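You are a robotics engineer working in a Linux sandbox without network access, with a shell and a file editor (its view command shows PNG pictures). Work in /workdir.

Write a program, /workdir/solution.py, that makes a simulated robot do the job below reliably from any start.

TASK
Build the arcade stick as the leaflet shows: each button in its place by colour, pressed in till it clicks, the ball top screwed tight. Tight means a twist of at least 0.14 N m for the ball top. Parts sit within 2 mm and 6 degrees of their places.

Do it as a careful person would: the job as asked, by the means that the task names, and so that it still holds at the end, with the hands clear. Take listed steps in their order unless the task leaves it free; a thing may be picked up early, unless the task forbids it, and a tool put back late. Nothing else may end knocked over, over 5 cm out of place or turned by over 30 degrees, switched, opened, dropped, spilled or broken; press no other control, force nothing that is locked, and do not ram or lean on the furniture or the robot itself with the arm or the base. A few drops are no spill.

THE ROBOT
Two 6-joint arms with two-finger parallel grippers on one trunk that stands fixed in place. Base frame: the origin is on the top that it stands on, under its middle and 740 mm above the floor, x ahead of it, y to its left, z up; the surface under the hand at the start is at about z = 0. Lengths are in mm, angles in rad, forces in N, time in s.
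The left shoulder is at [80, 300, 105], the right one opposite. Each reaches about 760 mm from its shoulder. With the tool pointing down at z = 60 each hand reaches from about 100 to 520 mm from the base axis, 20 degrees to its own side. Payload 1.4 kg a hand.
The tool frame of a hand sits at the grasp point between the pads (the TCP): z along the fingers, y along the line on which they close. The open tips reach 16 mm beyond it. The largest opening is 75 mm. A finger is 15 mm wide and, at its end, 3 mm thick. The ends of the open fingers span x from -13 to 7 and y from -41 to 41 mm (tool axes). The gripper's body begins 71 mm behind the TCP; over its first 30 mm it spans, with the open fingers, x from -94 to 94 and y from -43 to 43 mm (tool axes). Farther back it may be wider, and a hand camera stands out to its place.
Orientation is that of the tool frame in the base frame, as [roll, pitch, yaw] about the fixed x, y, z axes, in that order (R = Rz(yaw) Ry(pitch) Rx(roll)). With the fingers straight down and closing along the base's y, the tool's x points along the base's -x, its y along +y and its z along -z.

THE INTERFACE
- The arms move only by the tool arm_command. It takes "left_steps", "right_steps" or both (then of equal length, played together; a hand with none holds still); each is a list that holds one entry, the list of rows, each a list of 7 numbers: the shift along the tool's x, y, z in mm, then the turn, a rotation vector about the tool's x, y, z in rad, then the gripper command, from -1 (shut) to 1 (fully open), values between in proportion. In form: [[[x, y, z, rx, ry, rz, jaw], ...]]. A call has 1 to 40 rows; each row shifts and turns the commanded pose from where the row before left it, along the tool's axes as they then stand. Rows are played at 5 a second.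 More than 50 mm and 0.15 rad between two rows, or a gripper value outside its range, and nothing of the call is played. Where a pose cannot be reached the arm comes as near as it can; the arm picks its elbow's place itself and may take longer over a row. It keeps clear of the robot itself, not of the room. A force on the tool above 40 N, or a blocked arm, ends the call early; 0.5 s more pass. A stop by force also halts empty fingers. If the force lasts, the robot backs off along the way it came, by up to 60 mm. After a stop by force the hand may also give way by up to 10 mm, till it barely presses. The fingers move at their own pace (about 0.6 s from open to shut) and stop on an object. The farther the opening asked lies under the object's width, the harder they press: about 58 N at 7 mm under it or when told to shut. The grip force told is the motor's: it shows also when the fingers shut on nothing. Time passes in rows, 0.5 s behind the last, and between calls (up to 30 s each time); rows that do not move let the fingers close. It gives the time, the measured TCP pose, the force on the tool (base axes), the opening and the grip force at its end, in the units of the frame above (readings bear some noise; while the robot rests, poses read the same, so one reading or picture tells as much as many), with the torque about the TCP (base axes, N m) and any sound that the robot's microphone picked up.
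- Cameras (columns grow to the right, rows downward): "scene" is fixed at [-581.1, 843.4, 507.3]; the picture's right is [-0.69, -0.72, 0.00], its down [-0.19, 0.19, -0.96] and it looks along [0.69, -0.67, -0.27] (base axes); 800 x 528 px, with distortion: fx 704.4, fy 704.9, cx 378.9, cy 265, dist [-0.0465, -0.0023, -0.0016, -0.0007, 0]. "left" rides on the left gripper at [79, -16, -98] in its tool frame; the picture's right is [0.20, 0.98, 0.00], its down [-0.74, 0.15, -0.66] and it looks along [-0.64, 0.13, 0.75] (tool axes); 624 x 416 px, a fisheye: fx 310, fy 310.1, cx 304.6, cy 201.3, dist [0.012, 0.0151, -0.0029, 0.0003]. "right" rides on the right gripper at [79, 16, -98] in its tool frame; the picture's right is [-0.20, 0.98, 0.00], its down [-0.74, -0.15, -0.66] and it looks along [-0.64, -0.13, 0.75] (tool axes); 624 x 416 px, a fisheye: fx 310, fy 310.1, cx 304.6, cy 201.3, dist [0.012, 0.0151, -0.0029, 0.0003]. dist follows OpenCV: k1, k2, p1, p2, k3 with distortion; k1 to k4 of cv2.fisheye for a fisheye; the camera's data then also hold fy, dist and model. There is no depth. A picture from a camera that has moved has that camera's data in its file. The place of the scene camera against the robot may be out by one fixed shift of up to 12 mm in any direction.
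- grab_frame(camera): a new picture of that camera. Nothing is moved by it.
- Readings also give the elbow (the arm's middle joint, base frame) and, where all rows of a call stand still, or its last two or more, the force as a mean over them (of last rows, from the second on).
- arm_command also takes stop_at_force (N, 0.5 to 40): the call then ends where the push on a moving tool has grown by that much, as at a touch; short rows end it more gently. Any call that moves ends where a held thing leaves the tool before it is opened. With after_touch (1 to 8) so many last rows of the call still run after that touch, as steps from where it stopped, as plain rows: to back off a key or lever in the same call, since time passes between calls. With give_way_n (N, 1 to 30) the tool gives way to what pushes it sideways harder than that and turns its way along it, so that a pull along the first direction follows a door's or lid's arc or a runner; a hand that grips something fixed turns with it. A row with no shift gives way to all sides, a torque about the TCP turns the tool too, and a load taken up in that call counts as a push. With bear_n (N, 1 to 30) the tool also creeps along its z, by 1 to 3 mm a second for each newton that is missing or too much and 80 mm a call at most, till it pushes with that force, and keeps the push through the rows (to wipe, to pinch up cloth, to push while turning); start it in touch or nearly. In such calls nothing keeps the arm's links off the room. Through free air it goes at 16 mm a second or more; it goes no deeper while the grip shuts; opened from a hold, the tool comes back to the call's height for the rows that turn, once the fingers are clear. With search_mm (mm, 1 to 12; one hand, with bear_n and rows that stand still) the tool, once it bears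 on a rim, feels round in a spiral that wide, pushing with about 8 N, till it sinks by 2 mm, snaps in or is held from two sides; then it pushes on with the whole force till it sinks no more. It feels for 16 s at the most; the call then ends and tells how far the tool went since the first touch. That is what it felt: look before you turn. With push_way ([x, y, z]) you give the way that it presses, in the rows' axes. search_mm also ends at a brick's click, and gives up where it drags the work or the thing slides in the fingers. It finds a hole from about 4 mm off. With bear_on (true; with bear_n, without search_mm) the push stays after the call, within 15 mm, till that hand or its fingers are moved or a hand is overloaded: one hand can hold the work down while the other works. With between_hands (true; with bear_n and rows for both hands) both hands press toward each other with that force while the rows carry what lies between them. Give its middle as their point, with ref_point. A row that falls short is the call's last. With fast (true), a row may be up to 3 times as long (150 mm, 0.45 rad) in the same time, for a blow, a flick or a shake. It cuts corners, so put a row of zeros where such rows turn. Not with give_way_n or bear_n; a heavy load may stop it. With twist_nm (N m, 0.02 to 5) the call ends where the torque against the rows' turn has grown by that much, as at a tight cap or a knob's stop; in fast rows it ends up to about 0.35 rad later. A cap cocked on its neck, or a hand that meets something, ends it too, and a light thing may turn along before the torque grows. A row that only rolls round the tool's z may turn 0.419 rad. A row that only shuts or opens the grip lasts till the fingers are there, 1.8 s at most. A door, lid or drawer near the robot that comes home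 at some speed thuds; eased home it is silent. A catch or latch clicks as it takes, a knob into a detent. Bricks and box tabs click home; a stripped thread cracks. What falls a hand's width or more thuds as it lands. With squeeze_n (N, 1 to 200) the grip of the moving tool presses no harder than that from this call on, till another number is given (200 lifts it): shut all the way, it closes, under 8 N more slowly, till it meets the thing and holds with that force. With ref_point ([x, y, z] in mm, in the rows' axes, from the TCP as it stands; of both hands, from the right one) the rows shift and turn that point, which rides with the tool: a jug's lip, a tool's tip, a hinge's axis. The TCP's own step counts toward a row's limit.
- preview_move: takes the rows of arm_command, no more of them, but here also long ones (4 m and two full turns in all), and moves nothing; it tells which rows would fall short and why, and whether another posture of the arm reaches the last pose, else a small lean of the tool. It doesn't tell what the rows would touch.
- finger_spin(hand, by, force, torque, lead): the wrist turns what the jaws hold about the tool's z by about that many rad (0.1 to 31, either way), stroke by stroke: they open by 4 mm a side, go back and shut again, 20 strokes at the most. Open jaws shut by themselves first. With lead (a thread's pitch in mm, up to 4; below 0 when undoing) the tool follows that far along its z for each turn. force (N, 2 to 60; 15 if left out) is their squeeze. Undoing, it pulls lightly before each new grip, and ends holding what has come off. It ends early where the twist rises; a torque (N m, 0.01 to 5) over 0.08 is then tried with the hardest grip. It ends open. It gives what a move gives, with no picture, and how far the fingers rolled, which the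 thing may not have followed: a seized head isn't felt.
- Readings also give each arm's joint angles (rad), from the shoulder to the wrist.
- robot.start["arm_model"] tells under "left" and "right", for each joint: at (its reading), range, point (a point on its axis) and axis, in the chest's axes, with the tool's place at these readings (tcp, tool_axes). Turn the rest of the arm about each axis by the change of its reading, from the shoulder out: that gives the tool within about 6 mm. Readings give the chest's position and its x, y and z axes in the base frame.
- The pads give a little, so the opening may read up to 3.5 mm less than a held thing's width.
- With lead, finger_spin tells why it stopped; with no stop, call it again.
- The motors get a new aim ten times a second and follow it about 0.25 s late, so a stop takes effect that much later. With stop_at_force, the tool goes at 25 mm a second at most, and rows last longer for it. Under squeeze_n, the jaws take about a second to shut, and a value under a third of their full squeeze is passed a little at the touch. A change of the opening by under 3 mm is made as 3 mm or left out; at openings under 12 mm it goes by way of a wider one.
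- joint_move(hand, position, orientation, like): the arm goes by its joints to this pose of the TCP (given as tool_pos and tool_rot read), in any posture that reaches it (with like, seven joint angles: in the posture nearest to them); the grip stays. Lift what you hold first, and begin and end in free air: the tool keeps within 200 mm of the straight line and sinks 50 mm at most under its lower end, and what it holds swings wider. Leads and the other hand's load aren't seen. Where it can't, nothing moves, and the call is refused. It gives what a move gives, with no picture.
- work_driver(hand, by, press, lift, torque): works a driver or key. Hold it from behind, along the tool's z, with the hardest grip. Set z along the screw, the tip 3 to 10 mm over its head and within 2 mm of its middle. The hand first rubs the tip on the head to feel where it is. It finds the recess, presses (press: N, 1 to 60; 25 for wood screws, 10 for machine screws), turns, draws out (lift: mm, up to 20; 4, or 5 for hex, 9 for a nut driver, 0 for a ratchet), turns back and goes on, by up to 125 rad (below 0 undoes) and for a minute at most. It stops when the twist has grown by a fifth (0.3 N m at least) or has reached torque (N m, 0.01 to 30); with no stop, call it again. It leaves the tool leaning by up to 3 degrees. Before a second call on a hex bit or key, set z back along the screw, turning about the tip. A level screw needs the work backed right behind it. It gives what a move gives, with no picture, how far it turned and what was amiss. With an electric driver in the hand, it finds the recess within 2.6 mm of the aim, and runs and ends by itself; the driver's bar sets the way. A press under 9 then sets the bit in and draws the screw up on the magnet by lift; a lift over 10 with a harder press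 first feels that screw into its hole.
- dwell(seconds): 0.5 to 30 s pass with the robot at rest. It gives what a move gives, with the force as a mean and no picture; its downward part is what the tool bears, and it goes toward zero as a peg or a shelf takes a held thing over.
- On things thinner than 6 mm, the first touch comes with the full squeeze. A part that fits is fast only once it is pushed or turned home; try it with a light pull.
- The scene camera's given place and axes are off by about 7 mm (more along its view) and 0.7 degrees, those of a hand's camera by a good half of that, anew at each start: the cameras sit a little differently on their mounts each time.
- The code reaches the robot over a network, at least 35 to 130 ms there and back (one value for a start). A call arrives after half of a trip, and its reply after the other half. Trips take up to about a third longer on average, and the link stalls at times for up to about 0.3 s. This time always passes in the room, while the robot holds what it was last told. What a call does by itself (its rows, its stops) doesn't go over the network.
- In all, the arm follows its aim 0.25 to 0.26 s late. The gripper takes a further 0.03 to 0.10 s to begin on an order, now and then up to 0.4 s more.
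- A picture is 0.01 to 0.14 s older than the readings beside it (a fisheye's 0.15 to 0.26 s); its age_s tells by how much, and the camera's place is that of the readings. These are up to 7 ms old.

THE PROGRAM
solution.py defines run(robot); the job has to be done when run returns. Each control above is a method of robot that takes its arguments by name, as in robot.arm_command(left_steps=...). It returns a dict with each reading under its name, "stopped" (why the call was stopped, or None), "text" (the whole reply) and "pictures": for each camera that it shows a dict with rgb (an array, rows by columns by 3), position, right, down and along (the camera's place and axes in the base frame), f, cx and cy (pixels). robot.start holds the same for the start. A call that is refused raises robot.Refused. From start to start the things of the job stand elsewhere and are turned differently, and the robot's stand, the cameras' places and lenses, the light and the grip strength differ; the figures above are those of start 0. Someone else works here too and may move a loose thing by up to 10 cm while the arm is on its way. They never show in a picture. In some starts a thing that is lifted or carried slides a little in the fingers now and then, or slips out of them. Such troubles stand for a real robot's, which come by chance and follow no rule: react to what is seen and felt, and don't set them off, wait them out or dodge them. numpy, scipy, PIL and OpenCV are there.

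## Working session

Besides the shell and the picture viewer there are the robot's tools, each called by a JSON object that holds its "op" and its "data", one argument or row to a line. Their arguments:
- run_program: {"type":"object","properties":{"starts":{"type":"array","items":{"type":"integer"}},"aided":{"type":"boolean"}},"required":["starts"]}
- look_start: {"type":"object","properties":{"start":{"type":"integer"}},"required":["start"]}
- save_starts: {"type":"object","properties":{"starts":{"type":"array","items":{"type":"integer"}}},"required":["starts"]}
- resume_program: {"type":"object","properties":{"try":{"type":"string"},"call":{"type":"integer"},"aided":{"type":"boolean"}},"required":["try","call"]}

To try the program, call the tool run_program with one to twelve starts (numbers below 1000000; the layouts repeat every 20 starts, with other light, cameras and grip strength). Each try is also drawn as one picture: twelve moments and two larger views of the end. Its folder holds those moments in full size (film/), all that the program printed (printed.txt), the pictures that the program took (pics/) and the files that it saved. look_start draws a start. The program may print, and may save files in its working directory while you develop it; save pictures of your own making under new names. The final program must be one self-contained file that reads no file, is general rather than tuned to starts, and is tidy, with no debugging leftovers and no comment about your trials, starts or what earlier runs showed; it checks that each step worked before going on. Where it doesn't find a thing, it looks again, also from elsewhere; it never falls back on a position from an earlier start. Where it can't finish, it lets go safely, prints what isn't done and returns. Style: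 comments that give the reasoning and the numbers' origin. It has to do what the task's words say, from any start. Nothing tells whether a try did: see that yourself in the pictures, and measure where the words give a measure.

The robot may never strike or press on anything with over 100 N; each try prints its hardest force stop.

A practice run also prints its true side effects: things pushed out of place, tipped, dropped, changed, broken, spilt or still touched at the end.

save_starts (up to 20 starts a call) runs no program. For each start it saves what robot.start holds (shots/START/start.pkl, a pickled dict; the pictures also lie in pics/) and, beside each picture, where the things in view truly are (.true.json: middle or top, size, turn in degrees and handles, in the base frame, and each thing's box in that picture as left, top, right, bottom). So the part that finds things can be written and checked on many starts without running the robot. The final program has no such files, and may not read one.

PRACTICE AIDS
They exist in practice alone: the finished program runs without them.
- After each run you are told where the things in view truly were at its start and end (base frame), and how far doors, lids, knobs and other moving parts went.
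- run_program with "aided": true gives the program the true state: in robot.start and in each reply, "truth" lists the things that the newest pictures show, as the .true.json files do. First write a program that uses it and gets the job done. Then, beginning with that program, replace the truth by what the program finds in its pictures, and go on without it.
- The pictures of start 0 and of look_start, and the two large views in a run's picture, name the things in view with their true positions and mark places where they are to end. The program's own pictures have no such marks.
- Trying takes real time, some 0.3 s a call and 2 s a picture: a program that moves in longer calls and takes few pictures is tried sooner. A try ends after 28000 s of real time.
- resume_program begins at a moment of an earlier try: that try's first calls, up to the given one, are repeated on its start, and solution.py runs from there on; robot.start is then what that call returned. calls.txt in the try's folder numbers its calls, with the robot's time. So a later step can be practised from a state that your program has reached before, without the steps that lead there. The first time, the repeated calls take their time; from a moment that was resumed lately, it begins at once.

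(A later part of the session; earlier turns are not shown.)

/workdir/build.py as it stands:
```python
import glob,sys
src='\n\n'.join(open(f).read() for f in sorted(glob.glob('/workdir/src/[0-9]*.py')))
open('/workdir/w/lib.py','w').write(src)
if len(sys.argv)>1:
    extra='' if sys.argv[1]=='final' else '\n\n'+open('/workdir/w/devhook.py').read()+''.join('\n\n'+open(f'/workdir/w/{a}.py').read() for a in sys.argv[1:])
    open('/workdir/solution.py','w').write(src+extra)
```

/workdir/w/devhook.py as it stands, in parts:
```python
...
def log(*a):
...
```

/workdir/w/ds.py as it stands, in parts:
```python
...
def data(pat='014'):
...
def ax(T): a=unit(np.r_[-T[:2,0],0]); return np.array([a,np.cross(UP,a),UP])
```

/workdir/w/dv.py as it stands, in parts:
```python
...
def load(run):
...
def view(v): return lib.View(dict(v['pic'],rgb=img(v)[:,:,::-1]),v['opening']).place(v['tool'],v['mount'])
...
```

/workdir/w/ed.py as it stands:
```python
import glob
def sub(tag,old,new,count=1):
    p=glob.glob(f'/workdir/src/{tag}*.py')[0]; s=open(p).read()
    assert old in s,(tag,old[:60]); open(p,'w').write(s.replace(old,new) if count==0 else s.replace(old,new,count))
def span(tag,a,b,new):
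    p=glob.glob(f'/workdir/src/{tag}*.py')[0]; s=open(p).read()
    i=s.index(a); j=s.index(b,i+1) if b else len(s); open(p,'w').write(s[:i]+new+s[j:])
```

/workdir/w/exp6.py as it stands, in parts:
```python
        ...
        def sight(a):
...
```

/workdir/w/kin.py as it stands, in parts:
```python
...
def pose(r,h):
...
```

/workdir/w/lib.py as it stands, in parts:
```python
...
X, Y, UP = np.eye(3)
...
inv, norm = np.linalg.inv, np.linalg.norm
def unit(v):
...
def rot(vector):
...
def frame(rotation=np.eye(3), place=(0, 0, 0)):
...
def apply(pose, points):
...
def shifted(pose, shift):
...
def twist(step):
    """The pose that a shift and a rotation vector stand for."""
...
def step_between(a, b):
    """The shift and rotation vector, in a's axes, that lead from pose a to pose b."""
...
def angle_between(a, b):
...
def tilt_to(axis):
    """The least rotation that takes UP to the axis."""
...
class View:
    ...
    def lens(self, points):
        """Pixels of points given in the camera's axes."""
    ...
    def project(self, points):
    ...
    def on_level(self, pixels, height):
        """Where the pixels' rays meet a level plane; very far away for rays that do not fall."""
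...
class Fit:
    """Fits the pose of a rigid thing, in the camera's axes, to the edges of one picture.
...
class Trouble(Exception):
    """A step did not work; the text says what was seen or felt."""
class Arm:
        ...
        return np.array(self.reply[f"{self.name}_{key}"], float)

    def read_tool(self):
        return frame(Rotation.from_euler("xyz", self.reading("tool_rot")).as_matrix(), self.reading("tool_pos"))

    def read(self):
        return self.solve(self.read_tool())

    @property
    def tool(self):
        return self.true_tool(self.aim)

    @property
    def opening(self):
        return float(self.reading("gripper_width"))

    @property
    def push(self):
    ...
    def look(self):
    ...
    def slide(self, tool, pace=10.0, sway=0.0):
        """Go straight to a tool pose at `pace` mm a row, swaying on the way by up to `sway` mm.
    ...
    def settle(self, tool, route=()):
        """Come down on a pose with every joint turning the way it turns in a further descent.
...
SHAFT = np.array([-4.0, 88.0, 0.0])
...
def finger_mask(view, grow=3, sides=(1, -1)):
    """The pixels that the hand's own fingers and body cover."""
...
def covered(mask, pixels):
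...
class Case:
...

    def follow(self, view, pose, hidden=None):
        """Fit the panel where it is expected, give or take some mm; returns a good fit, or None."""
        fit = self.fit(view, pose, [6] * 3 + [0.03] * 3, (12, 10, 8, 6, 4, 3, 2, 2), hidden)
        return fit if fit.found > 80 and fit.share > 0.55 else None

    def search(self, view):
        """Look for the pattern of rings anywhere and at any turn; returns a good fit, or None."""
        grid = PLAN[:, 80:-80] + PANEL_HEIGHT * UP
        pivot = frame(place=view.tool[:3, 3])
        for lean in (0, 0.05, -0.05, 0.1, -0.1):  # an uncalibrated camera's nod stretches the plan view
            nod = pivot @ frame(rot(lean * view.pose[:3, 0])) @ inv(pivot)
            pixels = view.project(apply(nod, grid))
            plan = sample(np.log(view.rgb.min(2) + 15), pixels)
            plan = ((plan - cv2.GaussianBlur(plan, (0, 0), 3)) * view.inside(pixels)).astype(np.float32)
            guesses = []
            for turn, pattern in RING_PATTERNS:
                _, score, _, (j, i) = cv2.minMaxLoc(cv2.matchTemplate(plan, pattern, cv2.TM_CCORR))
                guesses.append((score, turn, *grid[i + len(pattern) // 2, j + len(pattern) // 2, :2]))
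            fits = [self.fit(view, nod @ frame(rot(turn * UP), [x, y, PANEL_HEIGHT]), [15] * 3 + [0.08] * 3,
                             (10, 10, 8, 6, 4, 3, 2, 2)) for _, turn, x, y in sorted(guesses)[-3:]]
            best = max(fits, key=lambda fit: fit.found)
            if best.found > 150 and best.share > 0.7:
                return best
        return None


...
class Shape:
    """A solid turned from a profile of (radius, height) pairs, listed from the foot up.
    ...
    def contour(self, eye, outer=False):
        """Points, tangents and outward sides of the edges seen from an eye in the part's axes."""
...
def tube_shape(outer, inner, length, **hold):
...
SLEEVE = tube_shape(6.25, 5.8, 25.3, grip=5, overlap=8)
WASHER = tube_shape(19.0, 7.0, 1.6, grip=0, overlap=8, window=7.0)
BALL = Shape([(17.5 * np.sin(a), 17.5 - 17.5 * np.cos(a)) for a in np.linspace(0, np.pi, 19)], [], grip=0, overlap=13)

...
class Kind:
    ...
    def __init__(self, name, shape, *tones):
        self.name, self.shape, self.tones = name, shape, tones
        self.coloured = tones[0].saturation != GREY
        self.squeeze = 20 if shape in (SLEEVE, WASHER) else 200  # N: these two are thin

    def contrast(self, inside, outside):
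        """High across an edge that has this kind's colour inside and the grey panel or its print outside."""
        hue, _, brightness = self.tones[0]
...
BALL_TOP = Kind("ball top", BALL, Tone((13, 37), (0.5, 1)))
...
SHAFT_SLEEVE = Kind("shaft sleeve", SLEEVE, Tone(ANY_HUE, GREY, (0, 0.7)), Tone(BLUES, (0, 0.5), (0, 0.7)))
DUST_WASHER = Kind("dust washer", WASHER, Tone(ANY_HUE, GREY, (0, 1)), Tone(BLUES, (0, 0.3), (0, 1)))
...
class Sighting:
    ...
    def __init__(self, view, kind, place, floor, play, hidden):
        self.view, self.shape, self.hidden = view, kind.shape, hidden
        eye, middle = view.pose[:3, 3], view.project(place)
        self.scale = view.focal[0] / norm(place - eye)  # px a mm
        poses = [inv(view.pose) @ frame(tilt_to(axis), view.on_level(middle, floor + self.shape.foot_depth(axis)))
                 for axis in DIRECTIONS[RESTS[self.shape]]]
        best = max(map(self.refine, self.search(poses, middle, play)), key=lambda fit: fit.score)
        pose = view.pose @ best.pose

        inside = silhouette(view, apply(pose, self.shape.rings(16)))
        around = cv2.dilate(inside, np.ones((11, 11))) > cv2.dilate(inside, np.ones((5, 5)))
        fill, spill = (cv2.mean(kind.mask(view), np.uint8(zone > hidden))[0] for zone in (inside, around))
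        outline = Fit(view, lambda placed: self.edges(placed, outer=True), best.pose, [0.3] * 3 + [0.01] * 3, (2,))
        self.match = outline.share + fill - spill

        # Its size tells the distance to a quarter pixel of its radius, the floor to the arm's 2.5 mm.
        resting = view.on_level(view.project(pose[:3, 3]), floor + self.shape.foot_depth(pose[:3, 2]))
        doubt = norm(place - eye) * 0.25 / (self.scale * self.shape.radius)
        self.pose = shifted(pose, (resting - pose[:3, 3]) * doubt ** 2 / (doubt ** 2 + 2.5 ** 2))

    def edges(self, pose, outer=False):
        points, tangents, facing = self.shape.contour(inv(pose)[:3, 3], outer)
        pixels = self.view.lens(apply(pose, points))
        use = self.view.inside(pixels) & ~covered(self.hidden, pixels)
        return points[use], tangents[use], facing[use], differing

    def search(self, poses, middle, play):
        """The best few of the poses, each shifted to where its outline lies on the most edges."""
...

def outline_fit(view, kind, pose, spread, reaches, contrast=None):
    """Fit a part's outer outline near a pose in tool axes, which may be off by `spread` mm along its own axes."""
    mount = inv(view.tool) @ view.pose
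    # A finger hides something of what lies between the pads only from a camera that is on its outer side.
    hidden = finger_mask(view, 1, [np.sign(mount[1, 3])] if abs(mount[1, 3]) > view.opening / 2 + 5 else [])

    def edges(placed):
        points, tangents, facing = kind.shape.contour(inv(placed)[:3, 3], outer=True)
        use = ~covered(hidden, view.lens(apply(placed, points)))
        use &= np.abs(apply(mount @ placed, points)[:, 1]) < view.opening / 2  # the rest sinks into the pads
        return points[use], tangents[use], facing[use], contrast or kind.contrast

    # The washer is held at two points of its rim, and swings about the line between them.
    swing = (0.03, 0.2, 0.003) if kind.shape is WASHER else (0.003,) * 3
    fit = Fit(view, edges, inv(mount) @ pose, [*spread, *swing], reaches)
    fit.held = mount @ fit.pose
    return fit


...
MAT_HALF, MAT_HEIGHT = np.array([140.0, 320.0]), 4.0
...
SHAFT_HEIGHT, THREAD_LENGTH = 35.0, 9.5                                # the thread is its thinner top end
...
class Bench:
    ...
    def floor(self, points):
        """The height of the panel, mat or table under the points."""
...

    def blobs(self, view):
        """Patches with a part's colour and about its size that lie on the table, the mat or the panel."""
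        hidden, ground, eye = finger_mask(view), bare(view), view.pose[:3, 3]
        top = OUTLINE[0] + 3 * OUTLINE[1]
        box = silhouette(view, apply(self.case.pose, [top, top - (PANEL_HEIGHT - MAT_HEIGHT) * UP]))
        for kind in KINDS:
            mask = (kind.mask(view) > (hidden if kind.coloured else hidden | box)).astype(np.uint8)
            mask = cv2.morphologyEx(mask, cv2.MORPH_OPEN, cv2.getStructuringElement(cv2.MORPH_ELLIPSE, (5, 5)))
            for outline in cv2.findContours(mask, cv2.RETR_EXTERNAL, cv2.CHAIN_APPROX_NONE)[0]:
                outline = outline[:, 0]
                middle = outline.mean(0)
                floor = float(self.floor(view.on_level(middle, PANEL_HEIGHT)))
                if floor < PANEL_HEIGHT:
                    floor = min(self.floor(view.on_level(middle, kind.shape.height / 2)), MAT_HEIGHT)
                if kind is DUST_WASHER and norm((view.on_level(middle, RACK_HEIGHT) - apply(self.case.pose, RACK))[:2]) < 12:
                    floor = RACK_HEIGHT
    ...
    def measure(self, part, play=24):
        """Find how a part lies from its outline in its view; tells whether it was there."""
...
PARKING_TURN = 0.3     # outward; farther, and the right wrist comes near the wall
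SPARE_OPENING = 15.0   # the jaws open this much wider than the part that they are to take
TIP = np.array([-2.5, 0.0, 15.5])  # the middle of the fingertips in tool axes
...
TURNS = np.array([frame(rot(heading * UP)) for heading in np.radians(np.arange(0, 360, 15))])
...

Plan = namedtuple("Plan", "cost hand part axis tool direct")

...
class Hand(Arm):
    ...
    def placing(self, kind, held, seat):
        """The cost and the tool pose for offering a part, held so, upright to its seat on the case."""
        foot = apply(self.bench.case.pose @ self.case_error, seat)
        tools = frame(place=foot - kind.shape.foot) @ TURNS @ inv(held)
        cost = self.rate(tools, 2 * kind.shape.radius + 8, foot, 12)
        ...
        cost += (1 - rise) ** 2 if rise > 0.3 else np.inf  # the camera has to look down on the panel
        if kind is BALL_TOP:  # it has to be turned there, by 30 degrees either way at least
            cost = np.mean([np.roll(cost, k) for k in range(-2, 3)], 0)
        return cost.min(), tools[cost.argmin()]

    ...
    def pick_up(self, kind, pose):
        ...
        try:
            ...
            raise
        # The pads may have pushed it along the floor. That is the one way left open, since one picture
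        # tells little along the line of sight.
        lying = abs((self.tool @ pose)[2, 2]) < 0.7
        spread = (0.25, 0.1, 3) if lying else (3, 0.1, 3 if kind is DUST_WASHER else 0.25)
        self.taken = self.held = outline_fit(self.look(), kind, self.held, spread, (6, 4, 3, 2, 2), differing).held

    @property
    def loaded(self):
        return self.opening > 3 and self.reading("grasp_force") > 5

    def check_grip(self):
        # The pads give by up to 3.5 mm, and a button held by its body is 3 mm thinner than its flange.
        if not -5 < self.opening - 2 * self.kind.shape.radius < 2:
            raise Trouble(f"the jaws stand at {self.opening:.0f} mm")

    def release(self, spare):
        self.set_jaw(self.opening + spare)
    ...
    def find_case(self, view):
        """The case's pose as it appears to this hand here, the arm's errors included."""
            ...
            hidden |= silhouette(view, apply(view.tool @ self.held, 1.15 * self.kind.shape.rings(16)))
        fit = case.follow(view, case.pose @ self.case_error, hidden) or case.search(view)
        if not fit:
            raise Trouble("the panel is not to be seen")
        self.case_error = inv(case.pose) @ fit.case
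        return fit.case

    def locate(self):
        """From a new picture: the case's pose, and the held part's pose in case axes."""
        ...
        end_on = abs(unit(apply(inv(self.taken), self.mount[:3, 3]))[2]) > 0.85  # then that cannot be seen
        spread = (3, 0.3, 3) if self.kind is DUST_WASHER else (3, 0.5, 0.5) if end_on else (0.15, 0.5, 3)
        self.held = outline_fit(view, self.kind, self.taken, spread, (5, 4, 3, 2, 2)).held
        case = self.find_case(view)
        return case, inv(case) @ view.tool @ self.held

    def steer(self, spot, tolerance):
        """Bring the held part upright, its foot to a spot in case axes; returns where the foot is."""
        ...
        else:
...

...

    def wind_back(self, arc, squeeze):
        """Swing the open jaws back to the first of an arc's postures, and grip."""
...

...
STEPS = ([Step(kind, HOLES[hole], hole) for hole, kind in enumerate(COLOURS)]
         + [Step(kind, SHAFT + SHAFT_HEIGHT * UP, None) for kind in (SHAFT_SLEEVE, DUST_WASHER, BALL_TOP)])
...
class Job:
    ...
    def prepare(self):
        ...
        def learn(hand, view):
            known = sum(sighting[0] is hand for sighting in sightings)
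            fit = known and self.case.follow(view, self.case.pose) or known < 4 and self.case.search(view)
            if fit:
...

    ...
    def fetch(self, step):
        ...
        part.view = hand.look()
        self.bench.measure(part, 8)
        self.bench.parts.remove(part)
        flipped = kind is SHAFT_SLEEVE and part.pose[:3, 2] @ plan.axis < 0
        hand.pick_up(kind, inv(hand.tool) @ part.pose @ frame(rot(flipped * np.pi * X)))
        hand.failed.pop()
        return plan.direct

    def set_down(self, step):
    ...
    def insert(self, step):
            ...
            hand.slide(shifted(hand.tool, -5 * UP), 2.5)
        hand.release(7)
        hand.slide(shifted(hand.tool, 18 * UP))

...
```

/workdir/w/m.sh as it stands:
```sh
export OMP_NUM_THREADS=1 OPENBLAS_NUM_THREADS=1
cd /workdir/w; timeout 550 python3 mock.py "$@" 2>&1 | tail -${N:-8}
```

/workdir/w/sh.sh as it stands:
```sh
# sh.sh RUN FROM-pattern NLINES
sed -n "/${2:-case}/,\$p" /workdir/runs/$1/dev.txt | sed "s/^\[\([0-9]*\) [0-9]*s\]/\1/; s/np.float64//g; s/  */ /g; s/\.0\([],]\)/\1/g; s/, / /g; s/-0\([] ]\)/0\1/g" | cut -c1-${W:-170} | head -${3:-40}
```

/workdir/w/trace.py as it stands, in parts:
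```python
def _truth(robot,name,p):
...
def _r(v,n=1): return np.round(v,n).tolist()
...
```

```bash
cd /workdir/w && cat > e4.py <<'EOF'
from ed import *
# --- panel fit: level prior once the arm is calibrated
span('40','    def follow(','    def search(','''    def follow(self, view, pose, tilt, hidden=None):
        """Fit the panel where it is expected, give or take some mm and this tilt; returns a good fit, or None."""
        fit = self.fit(view, pose, [6, 6, 6, tilt, tilt, 0.03], (12, 10, 8, 6, 4, 3, 2, 2), hidden)
        return fit if fit.found > 80 and fit.share > 0.55 else None

''')
sub('80','self.case.follow(view, self.case.pose)','self.case.follow(view, self.case.pose, 0.03)')
sub('70','''case.follow(view, case.pose @ self.case_error, hidden) or''','''case.follow(view, case.pose @ self.case_error, 0.003, hidden) or''')
sub('70','''        self.case_error = inv(case.pose) @ fit.case
''','''        self.case_error = twist(step_between(case.pose, fit.case) * [1, 1, 1, 0, 0, 1])
''')
# --- sizes
sub('50','tube_shape(19.0, 7.0','tube_shape(18.9, 7.0')
sub('50','BALL = Shape([(17.5 * np.sin(a), 17.5 - 17.5 * np.cos(a)) for a in np.linspace(0, np.pi, 19)], [], grip=0, overlap=13)',
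 'BALL = Shape([17.35 * np.r_[np.sin(a), 1 - np.cos(a)] for a in np.linspace(0, np.pi, 19)], [], grip=0, overlap=13)')
span('50','        # Its size tells the distance','    def edges(self','''        # Its size tells the distance to a quarter pixel of its radius if the whole outline is seen. The floor
        # tells it to about 1.5 mm, unless the part rests on something else.
        axis = pose[:3, 2]
        height = min(map(self.shape.foot_depth, (axis, UP if abs(axis[2]) > 0.7 else X)))
        change = view.on_level(view.project(pose[:3, 3]), floor + height) - pose[:3, 3]
        doubt = norm(place - eye) * 0.25 / (self.scale * self.shape.radius * max(outline.share, 0.1) ** 2)
        self.pose = shifted(pose, change * doubt ** 2 / (doubt ** 2 + 1.5 ** 2 + 0.05 * change @ change))

''')
span('50','def outline_fit(',None,'''def outline_fit(view, kind, pose, spread, reaches, contrast=None, starts=()):
    """Fit a part's outer outline near a pose in tool axes, which may be off by `spread` mm along its own axes.

    The fit is also begun from each of `starts`, steps from that pose, in case the part has moved farther.
    """
    mount = inv(view.tool) @ view.pose
    # A finger hides something of what lies between the pads only from a camera that is on its outer side.
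    hidden = finger_mask(view, 1, [np.sign(mount[1, 3])] if abs(mount[1, 3]) > view.opening / 2 + 5 else [])

    def edges(placed):
        points, tangents, facing = kind.shape.contour(inv(placed)[:3, 3], outer=True)
        use = ~covered(hidden, view.lens(apply(placed, points)))
        use &= np.abs(apply(mount @ placed, points)[:, 1]) < view.opening / 2  # the rest sinks into the pads
        return points[use], tangents[use], facing[use], contrast or kind.contrast

    # The washer is held at two points of its rim, and swings about the line between them.
    guess, swing = inv(mount) @ pose, (0.03, 0.3, 0.003) if kind.shape is WASHER else (0.003,) * 3
    fits = [Fit(view, edges, guess, [*spread, *swing], reaches, guess @ twist(step)) for step in (np.zeros(6), *starts)]
    fit = max(fits, key=lambda fit: fit.found * (1.2 if fit is fits[0] else 1))
    fit.held = mount @ fit.pose
    return fit
''')
sub('60','''    def blobs(self, view):''','''    def support(self, place, shape):
        """The height that a part rests on beside the case; over the mat's edge it leans, and sinks by degrees."""
        beyond = np.max(np.abs(apply(inv(self.case.pose), place)[:2]) - MAT_HALF)
        return np.interp(beyond, [-2, shape.radius - 3, shape.radius], [MAT_HEIGHT, MAT_HEIGHT / 2, 0])

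    def blobs(self, view):''')
sub('60','floor = min(self.floor(view.on_level(middle, kind.shape.height / 2)), MAT_HEIGHT)','floor = self.support(view.on_level(middle, (MAT_HEIGHT + kind.shape.height) / 2), kind.shape)')
span('70','        # The pads may have pushed','    @property\n    def loaded','''        # The pads may have pushed it along the floor. That is the one way left open, since one picture
        # tells little along the line of sight.
        lying = abs((self.tool @ pose)[2, 2]) < 0.7
        self.taken = self.held
        self.taken = self.held = self.find_held(self.look(), UP if lying else X, differing)

    def find_held(self, view, way, contrast=None):
        """The held part's pose in tool axes, if it has moved mainly this way (in its own axes) since it was taken."""
        spread, starts = np.maximum(3 * way, 0.25), [np.r_[shift * way, 0, 0, 0] for shift in (-8, -4, 4, 8)]
        if self.kind in (DUST_WASHER, BALL_TOP):  # wide and plain enough for their size to tell the distance
            spread = (3, 0.25, 3)
        if self.kind is DUST_WASHER:
            starts += [np.r_[0, 0, 0, swing * Y] for swing in (-0.6, -0.3, 0.3, 0.6)]
        return outline_fit(view, self.kind, self.taken, spread, (5, 4, 3, 2, 2), contrast, starts).held

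''')
span('70','        spread = (3, 0.3, 3) if self.kind','        case = self.find_case(view)','''        self.held = self.find_held(view, X if end_on else UP)
''')
EOF
python3 e4.py; cd ..; python3 build.py; cd w; cat > f3.py <<'EOF'
from ds import *
import types,sys
import lib
last={}
of=lib.outline_fit
def of2(*a,**k): last['f']=of(*a,**k); return last['f']
lib.outline_fit=of2
E={}
for r in data(sys.argv[1] if len(sys.argv)>1 else '014'):
    if r['k']!=1 and not (r['kind'][0]=='d' and r['tilt']>8): continue
    V=view(r['v']); h=Hand.__new__(Hand); h.bench=Bench(); h.bench.case.pose=r['case0']; h.bench.case.filled=r['filled']; h.case_error=np.eye(4); h.kind=r['K']; h.taken=r['taken']; h.mount=r['v']['mount']
    h.look=lambda:V; h.check_grip=lambda:0
    C,P=h.locate(); B=ax(inv(C)@V.tool); e0=B@(r['part'][:3,3]-r['true']); e=B@(P[:3,3]-r['true']); E.setdefault(r['kind'][:3],[]).append((e0,e))
    if norm(e-e0)>1.2: print(r['run'],r['n'],r['kind'][:4],e0.round(1),e.round(1),f"{last['f'].share:.2f} tilt {np.degrees(angle_between(P[:3,2],UP)):.0f}/{r['tilt']}",(B@C[:3,2]*1000)[:2].round())
for k,v in E.items(): v=np.array(v); print(k,np.sqrt((v**2).mean(0)).round(1).tolist(),v.mean(0)[1].round(1))
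EOF
python3 f3.py
```

```text
014_start0 98 whit [ 1.7 -0.6 -1.8] [1.7 0.1 6.9] 0.40 tilt 0/0 [-1. -1.]
014_start0 419 dust [ 1.6 -0.1 -1.5] [-0.  -0.  -0.1] 0.40 tilt 24/31 [0. 0.]
014_start0 421 dust [ 1.2  0.  -1.5] [-1.1 -0.1  0.9] 0.41 tilt 25/31 [-0. -1.]
014_start0 425 dust [ 1.6 -0.1 -1.9] [-3.6 -0.3  2.1] 0.36 tilt 19/32 [-0.  1.]
014_start0 429 dust [ 1.5  0.2 -1.6] [ 0.5 -0.  -0.1] 0.43 tilt 24/31 [-1. -1.]
014_start0 435 dust [ 1.4 -0.5 -1.9] [-3.3 -0.5  1.8] 0.33 tilt 18/31 [-0. -0.]
014_start10 520 ball [ 2.3 -1.7 -1.3] [-0.5  0.3 -0.4] 0.95 tilt 0/0 [-0. -2.]
014_start2 416 dust [-7.3  0.5  4.2] [-1.1  0.2  0.3] 0.72 tilt 19/19 [-2.  2.]
014_start2 418 dust [-5.6  0.4  2.1] [-0.4  0.  -0.3] 0.90 tilt 12/13 [-1. -0.]
014_start2 420 dust [-6.  -0.1  1.8] [-2.3 -0.5  1.4] 0.75 tilt 10/11 [-2. -1.]
014_start3 408 ball [ 1.7 -0.7 -1.6] [-0.3  0.3 -0.7] 0.85 tilt 3/3 [-2. -4.]
014_start4 385 ball [ 1.3  0.1 -1.2] [-0.2 -0.2  0. ] 0.94 tilt 0/1 [-1. -1.]
014_start5 381 ball [3.5 0.4 2.7] [-0.5 -0.1 -0.4] 0.93 tilt 0/1 [-0. -0.]
014_start7 422 ball [ 1.  -0.  -1.4] [-0.3  0.1 -0.5] 0.95 tilt 0/0 [-1. -1.]
014_start9 262 purp [ 0.6  0.2 -1.8] [0.3 0.3 0.1] 0.68 tilt 0/0 [ 1. -0.]
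whi [[1.1, 0.5, 1.6], [1.1, 0.4, 2.2]] [-0.4 -0.1  1. ]
tea [[1.3, 0.5, 1.6], [1.3, 0.4, 1.6]] [ 0.2  0.  -0.4]
yel [[0.5, 0.2, 0.6], [0.5, 0.2, 0.6]] [-0.2  0.   0.3]
red [[1.1, 0.4, 0.9], [1.1, 0.4, 0.7]] [0.2 0.1 0.1]
pur [[1.7, 0.4, 1.5], [1.7, 0.3, 1.4]] [ 0.8 -0.  -0.7]
sha [[0.9, 0.4, 2.5], [0.9, 0.3, 2.6]] [ 0.7 -0.1  0.9]
dus [[2.6, 0.3, 1.5], [1.6, 0.3, 1.0]] [-0.5 -0.2  0.3]
bal [[1.7, 0.7, 1.4], [0.6, 0.3, 0.5]] [-0.5  0.1 -0.3]
```

```bash
cd /workdir/w && cat > f4.py <<'EOF'
# force after the last slide before release, for buttons/sleeve
from dv import *
for d in sorted(glob.glob('/workdir/runs/014_*')):
    D=load(d.split('/')[-1]); C={c[0]:c for c in D['calls']}; L=[r for r in D['rec'] if r['what']=='locate']; o=[]
    for r in L:
        n=r['n']; h=D['by'][n]['h']
        if n+2 in C and 'squeeze_n' in C[n+2][2] and n+1 in C and n-3 in C:
            F=lambda k:C[k][3][h+'_wrist_force'][2]
            o.append(f"{r['kind'][0]}{F(n-1)-F(n-3):.0f},{F(n+1)-F(n-3):.0f}")
    print(d[-2:],' '.join(o))
EOF
python3 f4.py
```

```text
t0 w0,1 w0,0 t-0,-2 y0,0 r0,1 p-1,-1 r1,2 p0,0 y-0,1 t-0,0 s0,-1
10 w1,1 w3,9 w0,3 t1,2 y1,2 r-1,-0 p0,1 r0,0 p0,0 y-0,-1 t0,-2 s-1,-1
t2 w-1,-1 w3,2 t1,-0 y-0,-1 r-0,1 p-1,0 r0,0 p0,-0 y1,0 t2,2 s1,1
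t3 w2,1 w1,1 t0,1 y1,1 r1,0 p2,3 r-1,-1 p-0,0 y-1,-0 t1,2 s1,-0
t4 w-1,0 w-0,-0 t-1,-2 y-1,-0 r-0,0 p-0,-0 r0,0 p2,2 y-2,-1 t0,0 s0,0
t5 w1,0 w1,1 t0,1 y-0,0 r1,2 p0,0 r1,1 p-2,-2 y3,1 t1,1 s2,2
t7 w1,-0 w0,1 t-0,0 y-1,-1 r1,2 p0,-0 r0,1 p-0,-0 y1,2 t1,-0 s0,-1
t9 w1,1 w1,-1 t1,1 y1,0 r2,3 p0,-0 r0,-2 p1,0 y0,0 t0,-1 s1,4
```

```bash
cd /workdir/w && cat > e5.py <<'EOF'
from ed import *
sub('50','fit.found * (1.2 if fit is fits[0] else 1))','fit.share + 0.2 * (fit is fits[0]))')
sub('50','''        self.squeeze = 20 if shape in (SLEEVE, WASHER) else 200  # N: these two are thin
''','''        self.squeeze = 20 if shape in (SLEEVE, WASHER) else 200  # N: these two are thin
        # Its pose when it is offered to its seat. The washer is tipped; it passes the sleeve at up to 0.36 rad.
        self.offered = frame(rot(-0.25 * Y * (shape is WASHER))) @ frame(place=-shape.foot)
''')
sub('70','tools = frame(place=foot - kind.shape.foot) @ TURNS @ inv(held)','tools = frame(place=foot) @ TURNS @ kind.offered @ inv(held)')
sub('70','held so, upright to its seat on the case','held so, to its seat on the case')
sub('70','SPARE_OPENING = 15.0 ','TOUCH = 5.0            # N; a part that slides in freely raises the force read by 3 N at most\nSPARE_OPENING = 15.0 ')
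span('70','    def steer(','    def wind_back(','''    def foot(self):
        return apply(self.locate()[1], self.kind.shape.foot)

    def steer(self, spot, tolerance):
        """Set the held part as it is to be offered, its foot at a spot in case axes; returns where the foot is."""
        for attempt in range(8):
            case, part = self.locate()
            foot = apply(part, self.kind.shape.foot)
            if attempt == 7 or attempt and norm((foot - spot) * [1, 1, 0.3]) < tolerance * (1 + 0.15 * attempt):
                return foot
            move = frame(tilt_to((part @ inv(self.kind.offered))[:3, 2]).T, spot) @ frame(place=-foot)
            self.settle(case @ move @ inv(case) @ self.tool)

    def lower(self, drops, sway=0.0):
        """Go down by each of these lengths in turn, as long as nothing bears the held part; tells if all went."""
        idle = self.push
        for k, drop in enumerate(drops):
            self.slide(shifted(self.tool, -drop * UP), *((0.6, sway) if k and sway else (2.5,)))
            if self.push - idle > TOUCH:
                return False
        return True

    def offer(self, seat, enters, spacing):
        """Steer the held part over its seat and lower it by `enters`, which tells whether it went in.

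        The picture tells least along the camera's line of sight. A part that stands on the rim is at a known
        height, which settles that; if it still does not go in, places `spacing` mm apart are tried round it.
        """
        along = unit((inv(self.bench.case.pose) @ self.tool)[:3, 0] * [1, 1, 0])
        for ahead, aside in ((0, 0), (0, 0), (1, 0), (-1, 0), (0, 1), (0, -1), (2, 0), (-2, 0)):
            foot = self.steer(seat + 5 * UP + spacing * (ahead * along + aside * np.cross(UP, along)), spacing / 3)
            top = self.tool
            if enters(foot[2] - seat[2]):
                return
            case, part = self.locate()
            sight = unit(self.held[:3, 3] - self.mount[:3, 3])
            sunk = np.clip(seat[2] - apply(part, self.kind.shape.foot)[2] - 0.5, -5, 5)
            self.taken = shifted(self.held, sight * sunk / (self.tool[2, :3] @ sight))
            self.slide(top)
        raise Trouble("it does not go into its place")

    def work_over(self, seat, ledge):
        """Lower the tipped washer over the shaft's end, and past the sleeve's top at the height `ledge`.

        Its hole is only 1.5 mm wider than the sleeve, too little for the arm. So its low side is brought down
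        well clear of the sleeve and then drawn against it, which centres the hole.
        """
        for height in (0, 1.3, -1.3, 0):
            foot = self.steer(seat + 6 * UP, 0.7)
            top, idle = self.tool, self.push
            downhill = unit((top @ self.held)[:3, 2] * [1, 1, 0])
            rim = shifted(top, (ledge + height - foot[2]) * UP)
            for out, up in WAY:
                self.slide(shifted(rim, out * downhill + up * UP), 2)
                if self.push - idle > TOUCH:
                    break
            else:
                return
            self.slide(top, 4)
        raise Trouble("it does not pass the sleeve")

''')
sub('70','Plan = namedtuple','WAY = ((0, 5), (4, 4), (4, 0), (-5, 0), (-4, -6), (0, -11))\nPlan = namedtuple')
span('80','        if kind is BALL_TOP:\n            hand.offer','        hand.release(7)','''        if kind is BALL_TOP:  # its bore takes 3.5 mm of the shaft before the thread bears it
            hand.offer(step.seat, lambda gap: hand.lower([gap + 5]) is None or hand.foot()[2] < SHAFT_HEIGHT - 2.2, 1.5)
            hand.release(12)
            return
        if kind is DUST_WASHER:
            hand.work_over(step.seat, SLEEVE.height)
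        elif kind is SHAFT_SLEEVE:  # swayed past the step where the thread ends
            hand.offer(step.seat, lambda gap: hand.lower([gap + 6, 8], 2.5), 1.8)
        else:
            hand.offer(step.seat, lambda gap: hand.lower([gap + 6, 6]), 2.2)
''')
sub('80','''        self.bench.measure(part, 8)
        self.bench.parts.remove(part)
''','''        self.bench.measure(part, 8)
        self.bench.parts.remove(part)
        if part.match < 0.45 and kind.coloured:
            hand.slide(hover)
            hand.failed.pop()
            raise Trouble("it has been moved")
''')
EOF
python3 e5.py; cat > wexp.py <<'EOF'
STEPS[:]=STEPS[10:12]
_wo=Hand.work_over
def _wo2(s,seat,ledge):
    for dx,dy,dz in ((0,0,0),(0,0,1.5),(0,0,-1.5),(2,0,0),(-2,0,0),(0,1.5,0),(0,-1.5,0),(0,0,3),(0,0,-3),(0,0,0)):
        global log
        keep=log; log=lambda *a:0
        foot=s.steer(seat+6*UP,0.7); log=keep; top,idle=s.tool,s.push; d=unit((top@s.held)[:3,2]*[1,1,0]); B=np.array([d,np.cross(UP,d),UP])
        t,T=_truth(s.robot,'washer',SHAFT); o=[f"err{_r(B@(foot+.8*UP-t))} t{T['tilt']}"]
        rim=shifted(top,(ledge+dz-foot[2])*UP+dx*d+dy*B[1])
        for k,(out,up) in enumerate(WAY):
            s.slide(shifted(rim,out*d+up*UP),2); t,T=_truth(s.robot,'washer',SHAFT); p=B@(t-SHAFT)
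            if k: o.append(f"{p[0]:.0f},{p[1]:.0f},{p[2]:.0f} t{T['tilt']} F{s.push-idle:.0f}")
            if s.push-idle>TOUCH: o.append('STUCK'); break
        log('EXP',dx,dy,dz,' | '.join(o)); s.slide(top,3)
    _wo(s,seat,ledge)
Hand.work_over=_wo2
EOF
cd ..; python3 build.py trace wexp; sh w/m.sh 1; grep EXP runs/m1/dev.txt | head -2
```

```text
dust washer: it does not pass the sleeve
dust washer: it does not pass the sleeve
The arcade stick is built.
MOCK 1 undone [('teal', None), ('yellow', None), ('red', None), ('purple', None), ('red', None), ('purple', None), ('yellow', None), ('teal', None), ('white', None), ('white', None), ('ball', None)] sim 513s pics 131 cpu 37s
[89 15s] EXP 0 0 0 err[-0.3, -0.1, -0.1] t15 | STUCK
[95 16s] EXP 0 0 1.5 err[-0.3, -0.1, 0.0] t15 | 4,0,36 t15 F6 | STUCK
```

{"op": "run_program", "data": {
  "starts": [7,23,11],
  "aided": true
}}

```text
start 7: the program ran to its end; ended at 363 s after 232 calls; force stops 0; side effects: none; picture: runs/015_start7/film.png
truly, at the start (base frame, mm): shaft sleeve middle [484.0, 289.0, 17.0], turned 137.0 degrees; dust washer middle [245.0, 206.0, 12.0], turned -90.0 degrees; teal button middle [430.0, 176.0, 20.0], turned -90.0 degrees; yellow button middle [382.0, -289.0, 20.0], turned -76.0 degrees; red button middle [259.0, 274.0, 20.0], turned 136.0 degrees; purple button middle [305.0, -204.0, 20.0], turned -90.0 degrees; red button middle [474.0, -215.0, 20.0], turned -12.0 degrees; purple button middle [435.0, 241.0, 20.0], turned -90.0 degrees; yellow button middle [268.0, -345.0, 18.0], turned 109.0 degrees; teal button middle [365.0, 176.0, 20.0], turned -90.0 degrees; small white button middle [370.0, 241.0, 20.0], turned -90.0 degrees; small white button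 middle [472.0, -288.0, 20.0], turned 15.0 degrees; ball top middle [370.0, -204.0, 21.0], turned -90.0 degrees; microfibre cloth middle [335.0, 462.0, 15.0], its own corners [[419.0, 430.0, 9.0], [357.0, 485.0, 1.0], [215.0, 510.0, 1.0], [357.0, 359.0, 1.0]], 26% lying open; arcade stick case middle [350.0, -14.0, 48.0], turned -90.0 degrees; arcade kit mat middle [350.0, -14.0, 7.0], turned -90.0 degrees
truly, at the end (base frame, mm): shaft sleeve middle [241.0, 208.0, 17.0], turned 96.0 degrees; dust washer middle [346.0, 74.0, 57.0], turned 67.0 degrees; teal button middle [430.0, 176.0, 20.0], turned -90.0 degrees; yellow button middle [382.0, -289.0, 20.0], turned -76.0 degrees; red button middle [259.0, 274.0, 20.0], turned 136.0 degrees; purple button middle [305.0, -204.0, 20.0], turned -90.0 degrees; red button middle [474.0, -215.0, 20.0], turned -12.0 degrees; purple button middle [435.0, 241.0, 20.0], turned -90.0 degrees; yellow button middle [268.0, -345.0, 18.0], turned 109.0 degrees; teal button middle [365.0, 176.0, 20.0], turned -90.0 degrees; small white button middle [370.0, 241.0, 20.0], turned -90.0 degrees; small white button middle [472.0, -288.0, 20.0], turned 15.0 degrees; ball top middle [370.0, -204.0, 21.0], turned -90.0 degrees; microfibre cloth middle [335.0, 462.0, 15.0], its own corners [[419.0, 430.0, 9.0], [357.0, 485.0, 1.0], [215.0, 510.0, 1.0], [357.0, 359.0, 1.0]], 26% lying open; arcade stick case middle [350.0, -14.0, 48.0], turned -90.0 degrees
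dust washer: the left arm stopped: stopped in row 6 (left hand): the held thing left the tool; the commanded pose is now the measured one
dust washer: the left arm stopped: stopped in row 6 (left hand): the held thing left the tool; the commanded pose is now the measured one
dust washer: the left arm stopped: stopped in row 5 (left hand): the held thing left the tool; the commanded pose is now the measured one
The arcade stick is built.

start 23: the program ran to its end; ended at 1332 s after 919 calls; force stops 0; side effects: none; picture: runs/015_start23/film.png
truly, at the start (base frame, mm): shaft sleeve middle [268.0, 123.0, 17.0], turned -63.0 degrees; dust washer middle [195.0, 156.0, 12.0], turned -90.0 degrees; teal button middle [415.0, 122.0, 20.0], turned 44.0 degrees; yellow button middle [320.0, -319.0, 20.0], turned -90.0 degrees; red button middle [257.0, 273.0, 16.0], turned -3.0 degrees; purple button middle [152.0, -222.0, 18.0], turned -131.0 degrees; red button middle [385.0, -254.0, 20.0], turned -90.0 degrees; purple button middle [427.0, 189.0, 20.0], turned -28.0 degrees; yellow button middle [226.0, -331.0, 20.0], turned -57.0 degrees; teal button middle [315.0, 126.0, 20.0], turned -90.0 degrees; small white button middle [329.0, 210.0, 20.0], turned -23.0 degrees; small white button middle [396.0, -327.0, 20.0], turned 16.0 degrees; ball top middle [320.0, -254.0, 21.0], turned -90.0 degrees; microfibre cloth middle [285.0, 412.0, 15.0], its own corners [[369.0, 380.0, 9.0], [307.0, 435.0, 1.0], [165.0, 460.0, 1.0], [307.0, 309.0, 1.0]], 26% lying open; arcade stick case middle [300.0, -64.0, 48.0], turned -90.0 degrees; arcade stick leaflet middle [562.0, -69.0, 133.0], turned -90.0 degrees
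truly, at the end (base frame, mm): shaft sleeve middle [296.0, 24.0, 69.0], turned -117.0 degrees; dust washer middle [253.0, 58.0, 57.0], turned 98.0 degrees; teal button middle [415.0, 122.0, 20.0], turned 44.0 degrees; yellow button middle [320.0, -319.0, 20.0], turned -90.0 degrees; red button middle [257.0, 273.0, 16.0], turned -3.0 degrees; purple button middle [151.0, -222.0, 18.0], turned -131.0 degrees; red button middle [385.0, -254.0, 20.0], turned -90.0 degrees; purple button middle [427.0, 189.0, 20.0], turned -28.0 degrees; yellow button middle [226.0, -331.0, 20.0], turned -57.0 degrees; teal button middle [315.0, 126.0, 20.0], turned -90.0 degrees; small white button middle [329.0, 210.0, 20.0], turned -23.0 degrees; small white button middle [396.0, -327.0, 20.0], turned 16.0 degrees; ball top middle [320.0, -254.0, 21.0], turned -90.0 degrees; microfibre cloth middle [285.0, 412.0, 15.0], its own corners [[369.0, 380.0, 9.0], [307.0, 435.0, 1.0], [165.0, 460.0, 1.0], [307.0, 309.0, 1.0]], 26% lying open; arcade stick case middle [300.0, -64.0, 48.0], turned -90.0 degrees; arcade kit mat middle [300.0, -64.0, 7.0], turned -90.0 degrees
dust washer: the left arm stopped: stopped in row 3 (left hand): the held thing left the tool; the commanded pose is now the measured one
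dust washer: none is to be seen where a hand can take it
dust washer: none is to be seen where a hand can take it
dust washer: none is to be seen where a hand can take it
dust washer: none is to be seen where a hand can take it
dust washer: none is to be seen where a hand can take it
dust washer: none is to be seen where a hand can take it
dust washer: none is to be seen where a hand can take it
dust washer: none is to be seen where a hand can take it
Stopped: too many tries. Not done: dust washer.

start 11: the program ran to its end; ended at 349 s after 231 calls; force stops 0; side effects: none; picture: runs/015_start11/film.png
truly, at the start (base frame, mm): shaft sleeve middle [232.0, 206.0, 17.0], turned 40.0 degrees; dust washer middle [245.0, 256.0, 12.0], turned -90.0 degrees; teal button middle [459.0, 223.0, 20.0], turned -84.0 degrees; yellow button middle [426.0, -318.0, 16.0], turned 25.0 degrees; red button middle [257.0, 308.0, 20.0], turned -8.0 degrees; purple button middle [305.0, -154.0, 20.0], turned -90.0 degrees; red button middle [471.0, -164.0, 20.0], turned -162.0 degrees; purple button middle [441.0, 309.0, 20.0], turned 13.0 degrees; yellow button middle [258.0, -248.0, 20.0], turned 70.0 degrees; teal button middle [365.0, 226.0, 20.0], turned -90.0 degrees; small white button middle [370.0, 291.0, 20.0], turned -90.0 degrees; small white button middle [454.0, -259.0, 20.0], turned -60.0 degrees; ball top middle [414.0, -163.0, 21.0], turned 129.0 degrees; microfibre cloth middle [335.0, 512.0, 15.0], its own corners [[419.0, 480.0, 9.0], [357.0, 535.0, 1.0], [215.0, 560.0, 1.0], [357.0, 409.0, 1.0]], 26% lying open; arcade stick case middle [350.0, 36.0, 48.0], turned -90.0 degrees; arcade kit mat middle [350.0, 36.0, 7.0], turned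 -90.0 degrees
truly, at the end (base frame, mm): shaft sleeve middle [346.0, 124.0, 69.0], turned 27.0 degrees; dust washer middle [347.0, 123.0, 57.0], turned -52.0 degrees; teal button middle [459.0, 223.0, 20.0], turned -84.0 degrees; yellow button middle [426.0, -318.0, 16.0], turned 25.0 degrees; red button middle [257.0, 308.0, 20.0], turned -8.0 degrees; purple button middle [305.0, -154.0, 20.0], turned -90.0 degrees; red button middle [471.0, -164.0, 20.0], turned -162.0 degrees; purple button middle [441.0, 309.0, 20.0], turned 13.0 degrees; yellow button middle [258.0, -248.0, 20.0], turned 70.0 degrees; teal button middle [365.0, 226.0, 20.0], turned -90.0 degrees; small white button middle [370.0, 291.0, 20.0], turned -90.0 degrees; small white button middle [454.0, -259.0, 20.0], turned -60.0 degrees; ball top middle [414.0, -163.0, 21.0], turned 129.0 degrees; microfibre cloth middle [335.0, 512.0, 15.0], its own corners [[419.0, 480.0, 9.0], [357.0, 535.0, 1.0], [215.0, 560.0, 1.0], [357.0, 409.0, 1.0]], 26% lying open; arcade stick case middle [350.0, 36.0, 48.0], turned -90.0 degrees; arcade kit mat middle [350.0, 36.0, 7.0], turned -90.0 degrees
The arcade stick is built.
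```

```bash
cd /workdir; for s in 7 23 11; do W=150 sh w/sh.sh 015_start$s "===== dust" 90 | egrep "EXP|TROUBLE|in_place|insert|travel" | egrep -v "travel . .... ... .. " ; done
```

```text
77 travel L [249 206 52] pitch -0.00 roll 0.00 j6 -0.1 slack 0.49
84 insert
84 travel L [348 77 110] pitch 0.22 roll 0.00 j6 -0.1 slack 0.41
86 TROUBLE in travel the left arm stopped: stopped in row 6 (left hand): the held thing left the tool; the commanded pose is now the measured one
99 travel L [348 78 130] pitch 0.30 roll 0.00 j6 -0.1 slack 0.43
101 in_place False [-100. 213. -44.]
101 travel L [258 203 57] pitch 0.14 roll -0.05 j6 -1.1 slack 0.47
103 travel L [257 202 53] pitch 0.10 roll 0.00 j6 -1.0 slack 0.52
110 insert
110 travel L [348 77 110] pitch 0.36 roll 0.05 j6 -0.1 slack 0.60
112 TROUBLE in travel the left arm stopped: stopped in row 6 (left hand): the held thing left the tool; the commanded pose is now the measured one
125 travel L [348 77 130] pitch 0.30 roll 0.00 j6 -0.1 slack 0.44
127 in_place False [-106. 182. -51.]
127 travel L [249 170 50] pitch 0.10 roll 0.00 j6 -0.4 slack 0.57
134 insert
134 travel L [348 77 116] pitch 0.36 roll 0.01 j6 -0.1 slack 0.57
146 EXP 0 0 0 err[-0.1 0 0.2] t165 | 3,-0,28 t165 F1 | 3,-0,25 t165 F1 | -1,-1,25 t165 F-3 | -1,-1,20 t165 F0 | 0,0,14 t165 F-1
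161 EXP 0 0 1.5 err[0 0 0.2] t165 | 4,-1,31 t165 F-1 | 4,-1,27 t165 F0 | -1,-1,28 t166 F-2 | -1,0,26 t170 F10 | STUCK
175 EXP 0 0 -1.5 err[-0.8 0.1 -0.1] t166 | 4,1,26 t166 F0 | 3,0,25 t166 F4 | 1,0,25 t167 F4 | -1,-0,18 t166 F-1 | 1,1,12 t166 F-0
193 EXP 2 0 0 err[-0.6 0.1 -0.3] t166 | 4,-1,29 t165 F-1 | 4,-1,27 t165 F1 | -1,-1,24 t167 F-1 | -1,-1,19 t166 F0 | 1,0,13 t166 F-0
207 EXP -2 0 0 err[-1 0.1 0.1] t166 | 3,1,28 t167 F2 | 1,-0,26 t166 F2 | -1,0,25 t167 F1 | -1,0,20 t167 F2 | -1,0,13 t166 F2
224 TROUBLE in slide the left arm stopped: stopped in row 5 (left hand): the held thing left the tool; the commanded pose is now the measured one
224 travel L [248 207 61] pitch 0.17 roll 0.01 j6 -0.1 slack 0.58
229 travel L [347 78 129] pitch 0.30 roll 0.00 j6 -0.1 slack 0.44
231 in_place True [-4. 88. 1.]
81 travel L [203 157 52] pitch -0.00 roll 0.00 j6 -0.0 slack 0.51
88 insert
88 travel L [304 27 110] pitch 0.24 roll 0.01 j6 0.0 slack 0.46
102 EXP 0 0 0 err[-0.6 -0.1 0.1] t14 | 4,-0,28 t14 F0 | 4,-0,25 t14 F2 | -1,1,25 t13 F-1 | -1,1,20 t13 F0 | 0,0,14 t13 F0
113 EXP 0 0 1.5 err[-0.3 -0.2 0.3] t15 | 4,1,31 t15 F0 | 4,1,28 t15 F-1 | -3,1,28 t15 F0 | -3,0,26 t2 F6 | STUCK
131 EXP 0 0 -1.5 err[-1.6 0.2 -1] t13 | 4,-1,29 t13 F0 | 4,-1,25 t14 F3 | 0,0,23 t13 F0 | -1,-1,18 t13 F0 | 1,-1,14 t13 F1
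143 EXP 2 0 0 err[-2 0.2 -0.3] t13 | 4,-1,31 t14 F1 | 4,0,28 t14 F2 | -1,1,26 t13 F2 | -1,1,20 t13 F1 | 1,1,16 t14 F-1
157 EXP -2 0 0 err[-2.2 -0.5 -0.4] t14 | 3,-0,29 t14 F-1 | 4,-1,27 t14 F0 | -1,-1,23 t13 F0 | -1,-1,18 t13 F1 | -1,-1,15 t14 F-1
169 EXP 0 1.5 0 err[-1.5 0.1 -0.8] t13 | 4,1,32 t14 F-2 | 4,1,26 t14 F-1 | -1,1,25 t12 F-2 | -1,1,20 t12 F1 | 1,1,15 t13 F-0
179 EXP 0 -1.5 0 err[-2.6 -0.4 -1.3] t13 | 4,-1,32 t14 F1 | 4,-1,29 t14 F2 | 0,-1,27 t13 F1 | -1,-1,21 t10 F0 | 1,-1,17 t10 F1
191 EXP 0 0 3 err[-3.1 -0.2 0.5] t14 | 4,0,33 t14 F-1 | 3,1,31 t15 F-1 | -2,1,28 t14 F0 | -3,-0,26 t5 F3 | -3,-0,26 t5 F4
204 EXP 0 0 -3 err[-4 0.1 -2.7] t42 | -1,-1,29 t40 F0 | -1,-1,25 t40 F-1 | -1,-0,24 t42 F2 | -2,-1,23 t42 F7 | STUCK
79 travel L [253 257 52] pitch -0.00 roll 0.00 j6 -0.7 slack 0.49
86 insert
86 travel L [352 124 108] pitch 0.26 roll 0.01 j6 0.0 slack 0.50
98 EXP 0 0 0 err[-1.3 -0.4 -1.2] t13 | 4,-1,30 t14 F-2 | 4,-1,26 t14 F0 | -1,-0,26 t13 F-2 | -1,-0,21 t13 F-1 | 0,-1,15 t13 F-0
109 EXP 0 0 1.5 err[-1.5 0.2 -1.1] t13 | 4,-0,31 t13 F0 | 4,-0,28 t14 F0 | -3,1,28 t13 F-1 | -2,-0,26 t1 F6 | STUCK
121 EXP 0 0 -1.5 err[-0.3 -0.4 -0.8] t14 | 4,-0,28 t14 F0 | 3,1,25 t14 F1 | 0,0,22 t13 F-1 | -1,1,17 t13 F1 | 0,0,12 t14 F0
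133 EXP 2 0 0 err[0 0.1 -0.3] t14 | 3,1,30 t14 F1 | 3,1,27 t14 F0 | -1,1,25 t14 F-2 | -1,1,20 t14 F0 | 1,1,15 t14 F-1
149 EXP -2 0 0 err[-0.9 -0.2 -0.6] t14 | 4,-0,29 t14 F-1 | 3,-1,26 t14 F0 | -1,-1,23 t13 F-2 | -1,-1,19 t13 F0 | -1,-1,14 t14 F-0
161 EXP 0 1.5 0 err[-0.6 0.2 0.2] t14 | 3,2,30 t14 F1 | 3,2,28 t14 F0 | -1,1,25 t13 F-1 | -1,1,20 t13 F1 | 0,1,15 t14 F1
173 EXP 0 -1.5 0 err[-0.9 0 -0.3] t14 | 4,-0,28 t14 F0 | 4,-0,26 t14 F0 | -1,-1,24 t13 F-2 | -1,-1,18 t13 F0 | 0,0,13 t14 F-0
184 EXP 0 0 3 err[-0.9 0.1 -0.4] t14 | 3,2,32 t14 F-1 | 3,2,29 t14 F0 | -3,2,28 t14 F-1 | -3,2,27 t9 F8 | STUCK
200 EXP 0 0 -3 err[-2.3 -0.1 -1.1] t14 | 3,1,28 t14 F1 | 3,1,25 t14 F4 | -0,1,23 t14 F-1 | 0,0,19 t14 F1 | 0,0,13 t14 F1
214 EXP 0 0 0 err[-0.2 0.1 0.1] t14 | 4,-0,29 t15 F1 | 4,-0,26 t15 F1 | -1,-1,23 t14 F-2 | -1,-1,18 t14 F1 | 0,0,14 t14 F1
228 travel L [347 127 128] pitch 0.40 roll 0.00 j6 0.0 slack 0.61
230 in_place True [-3. 87. 1.]
```

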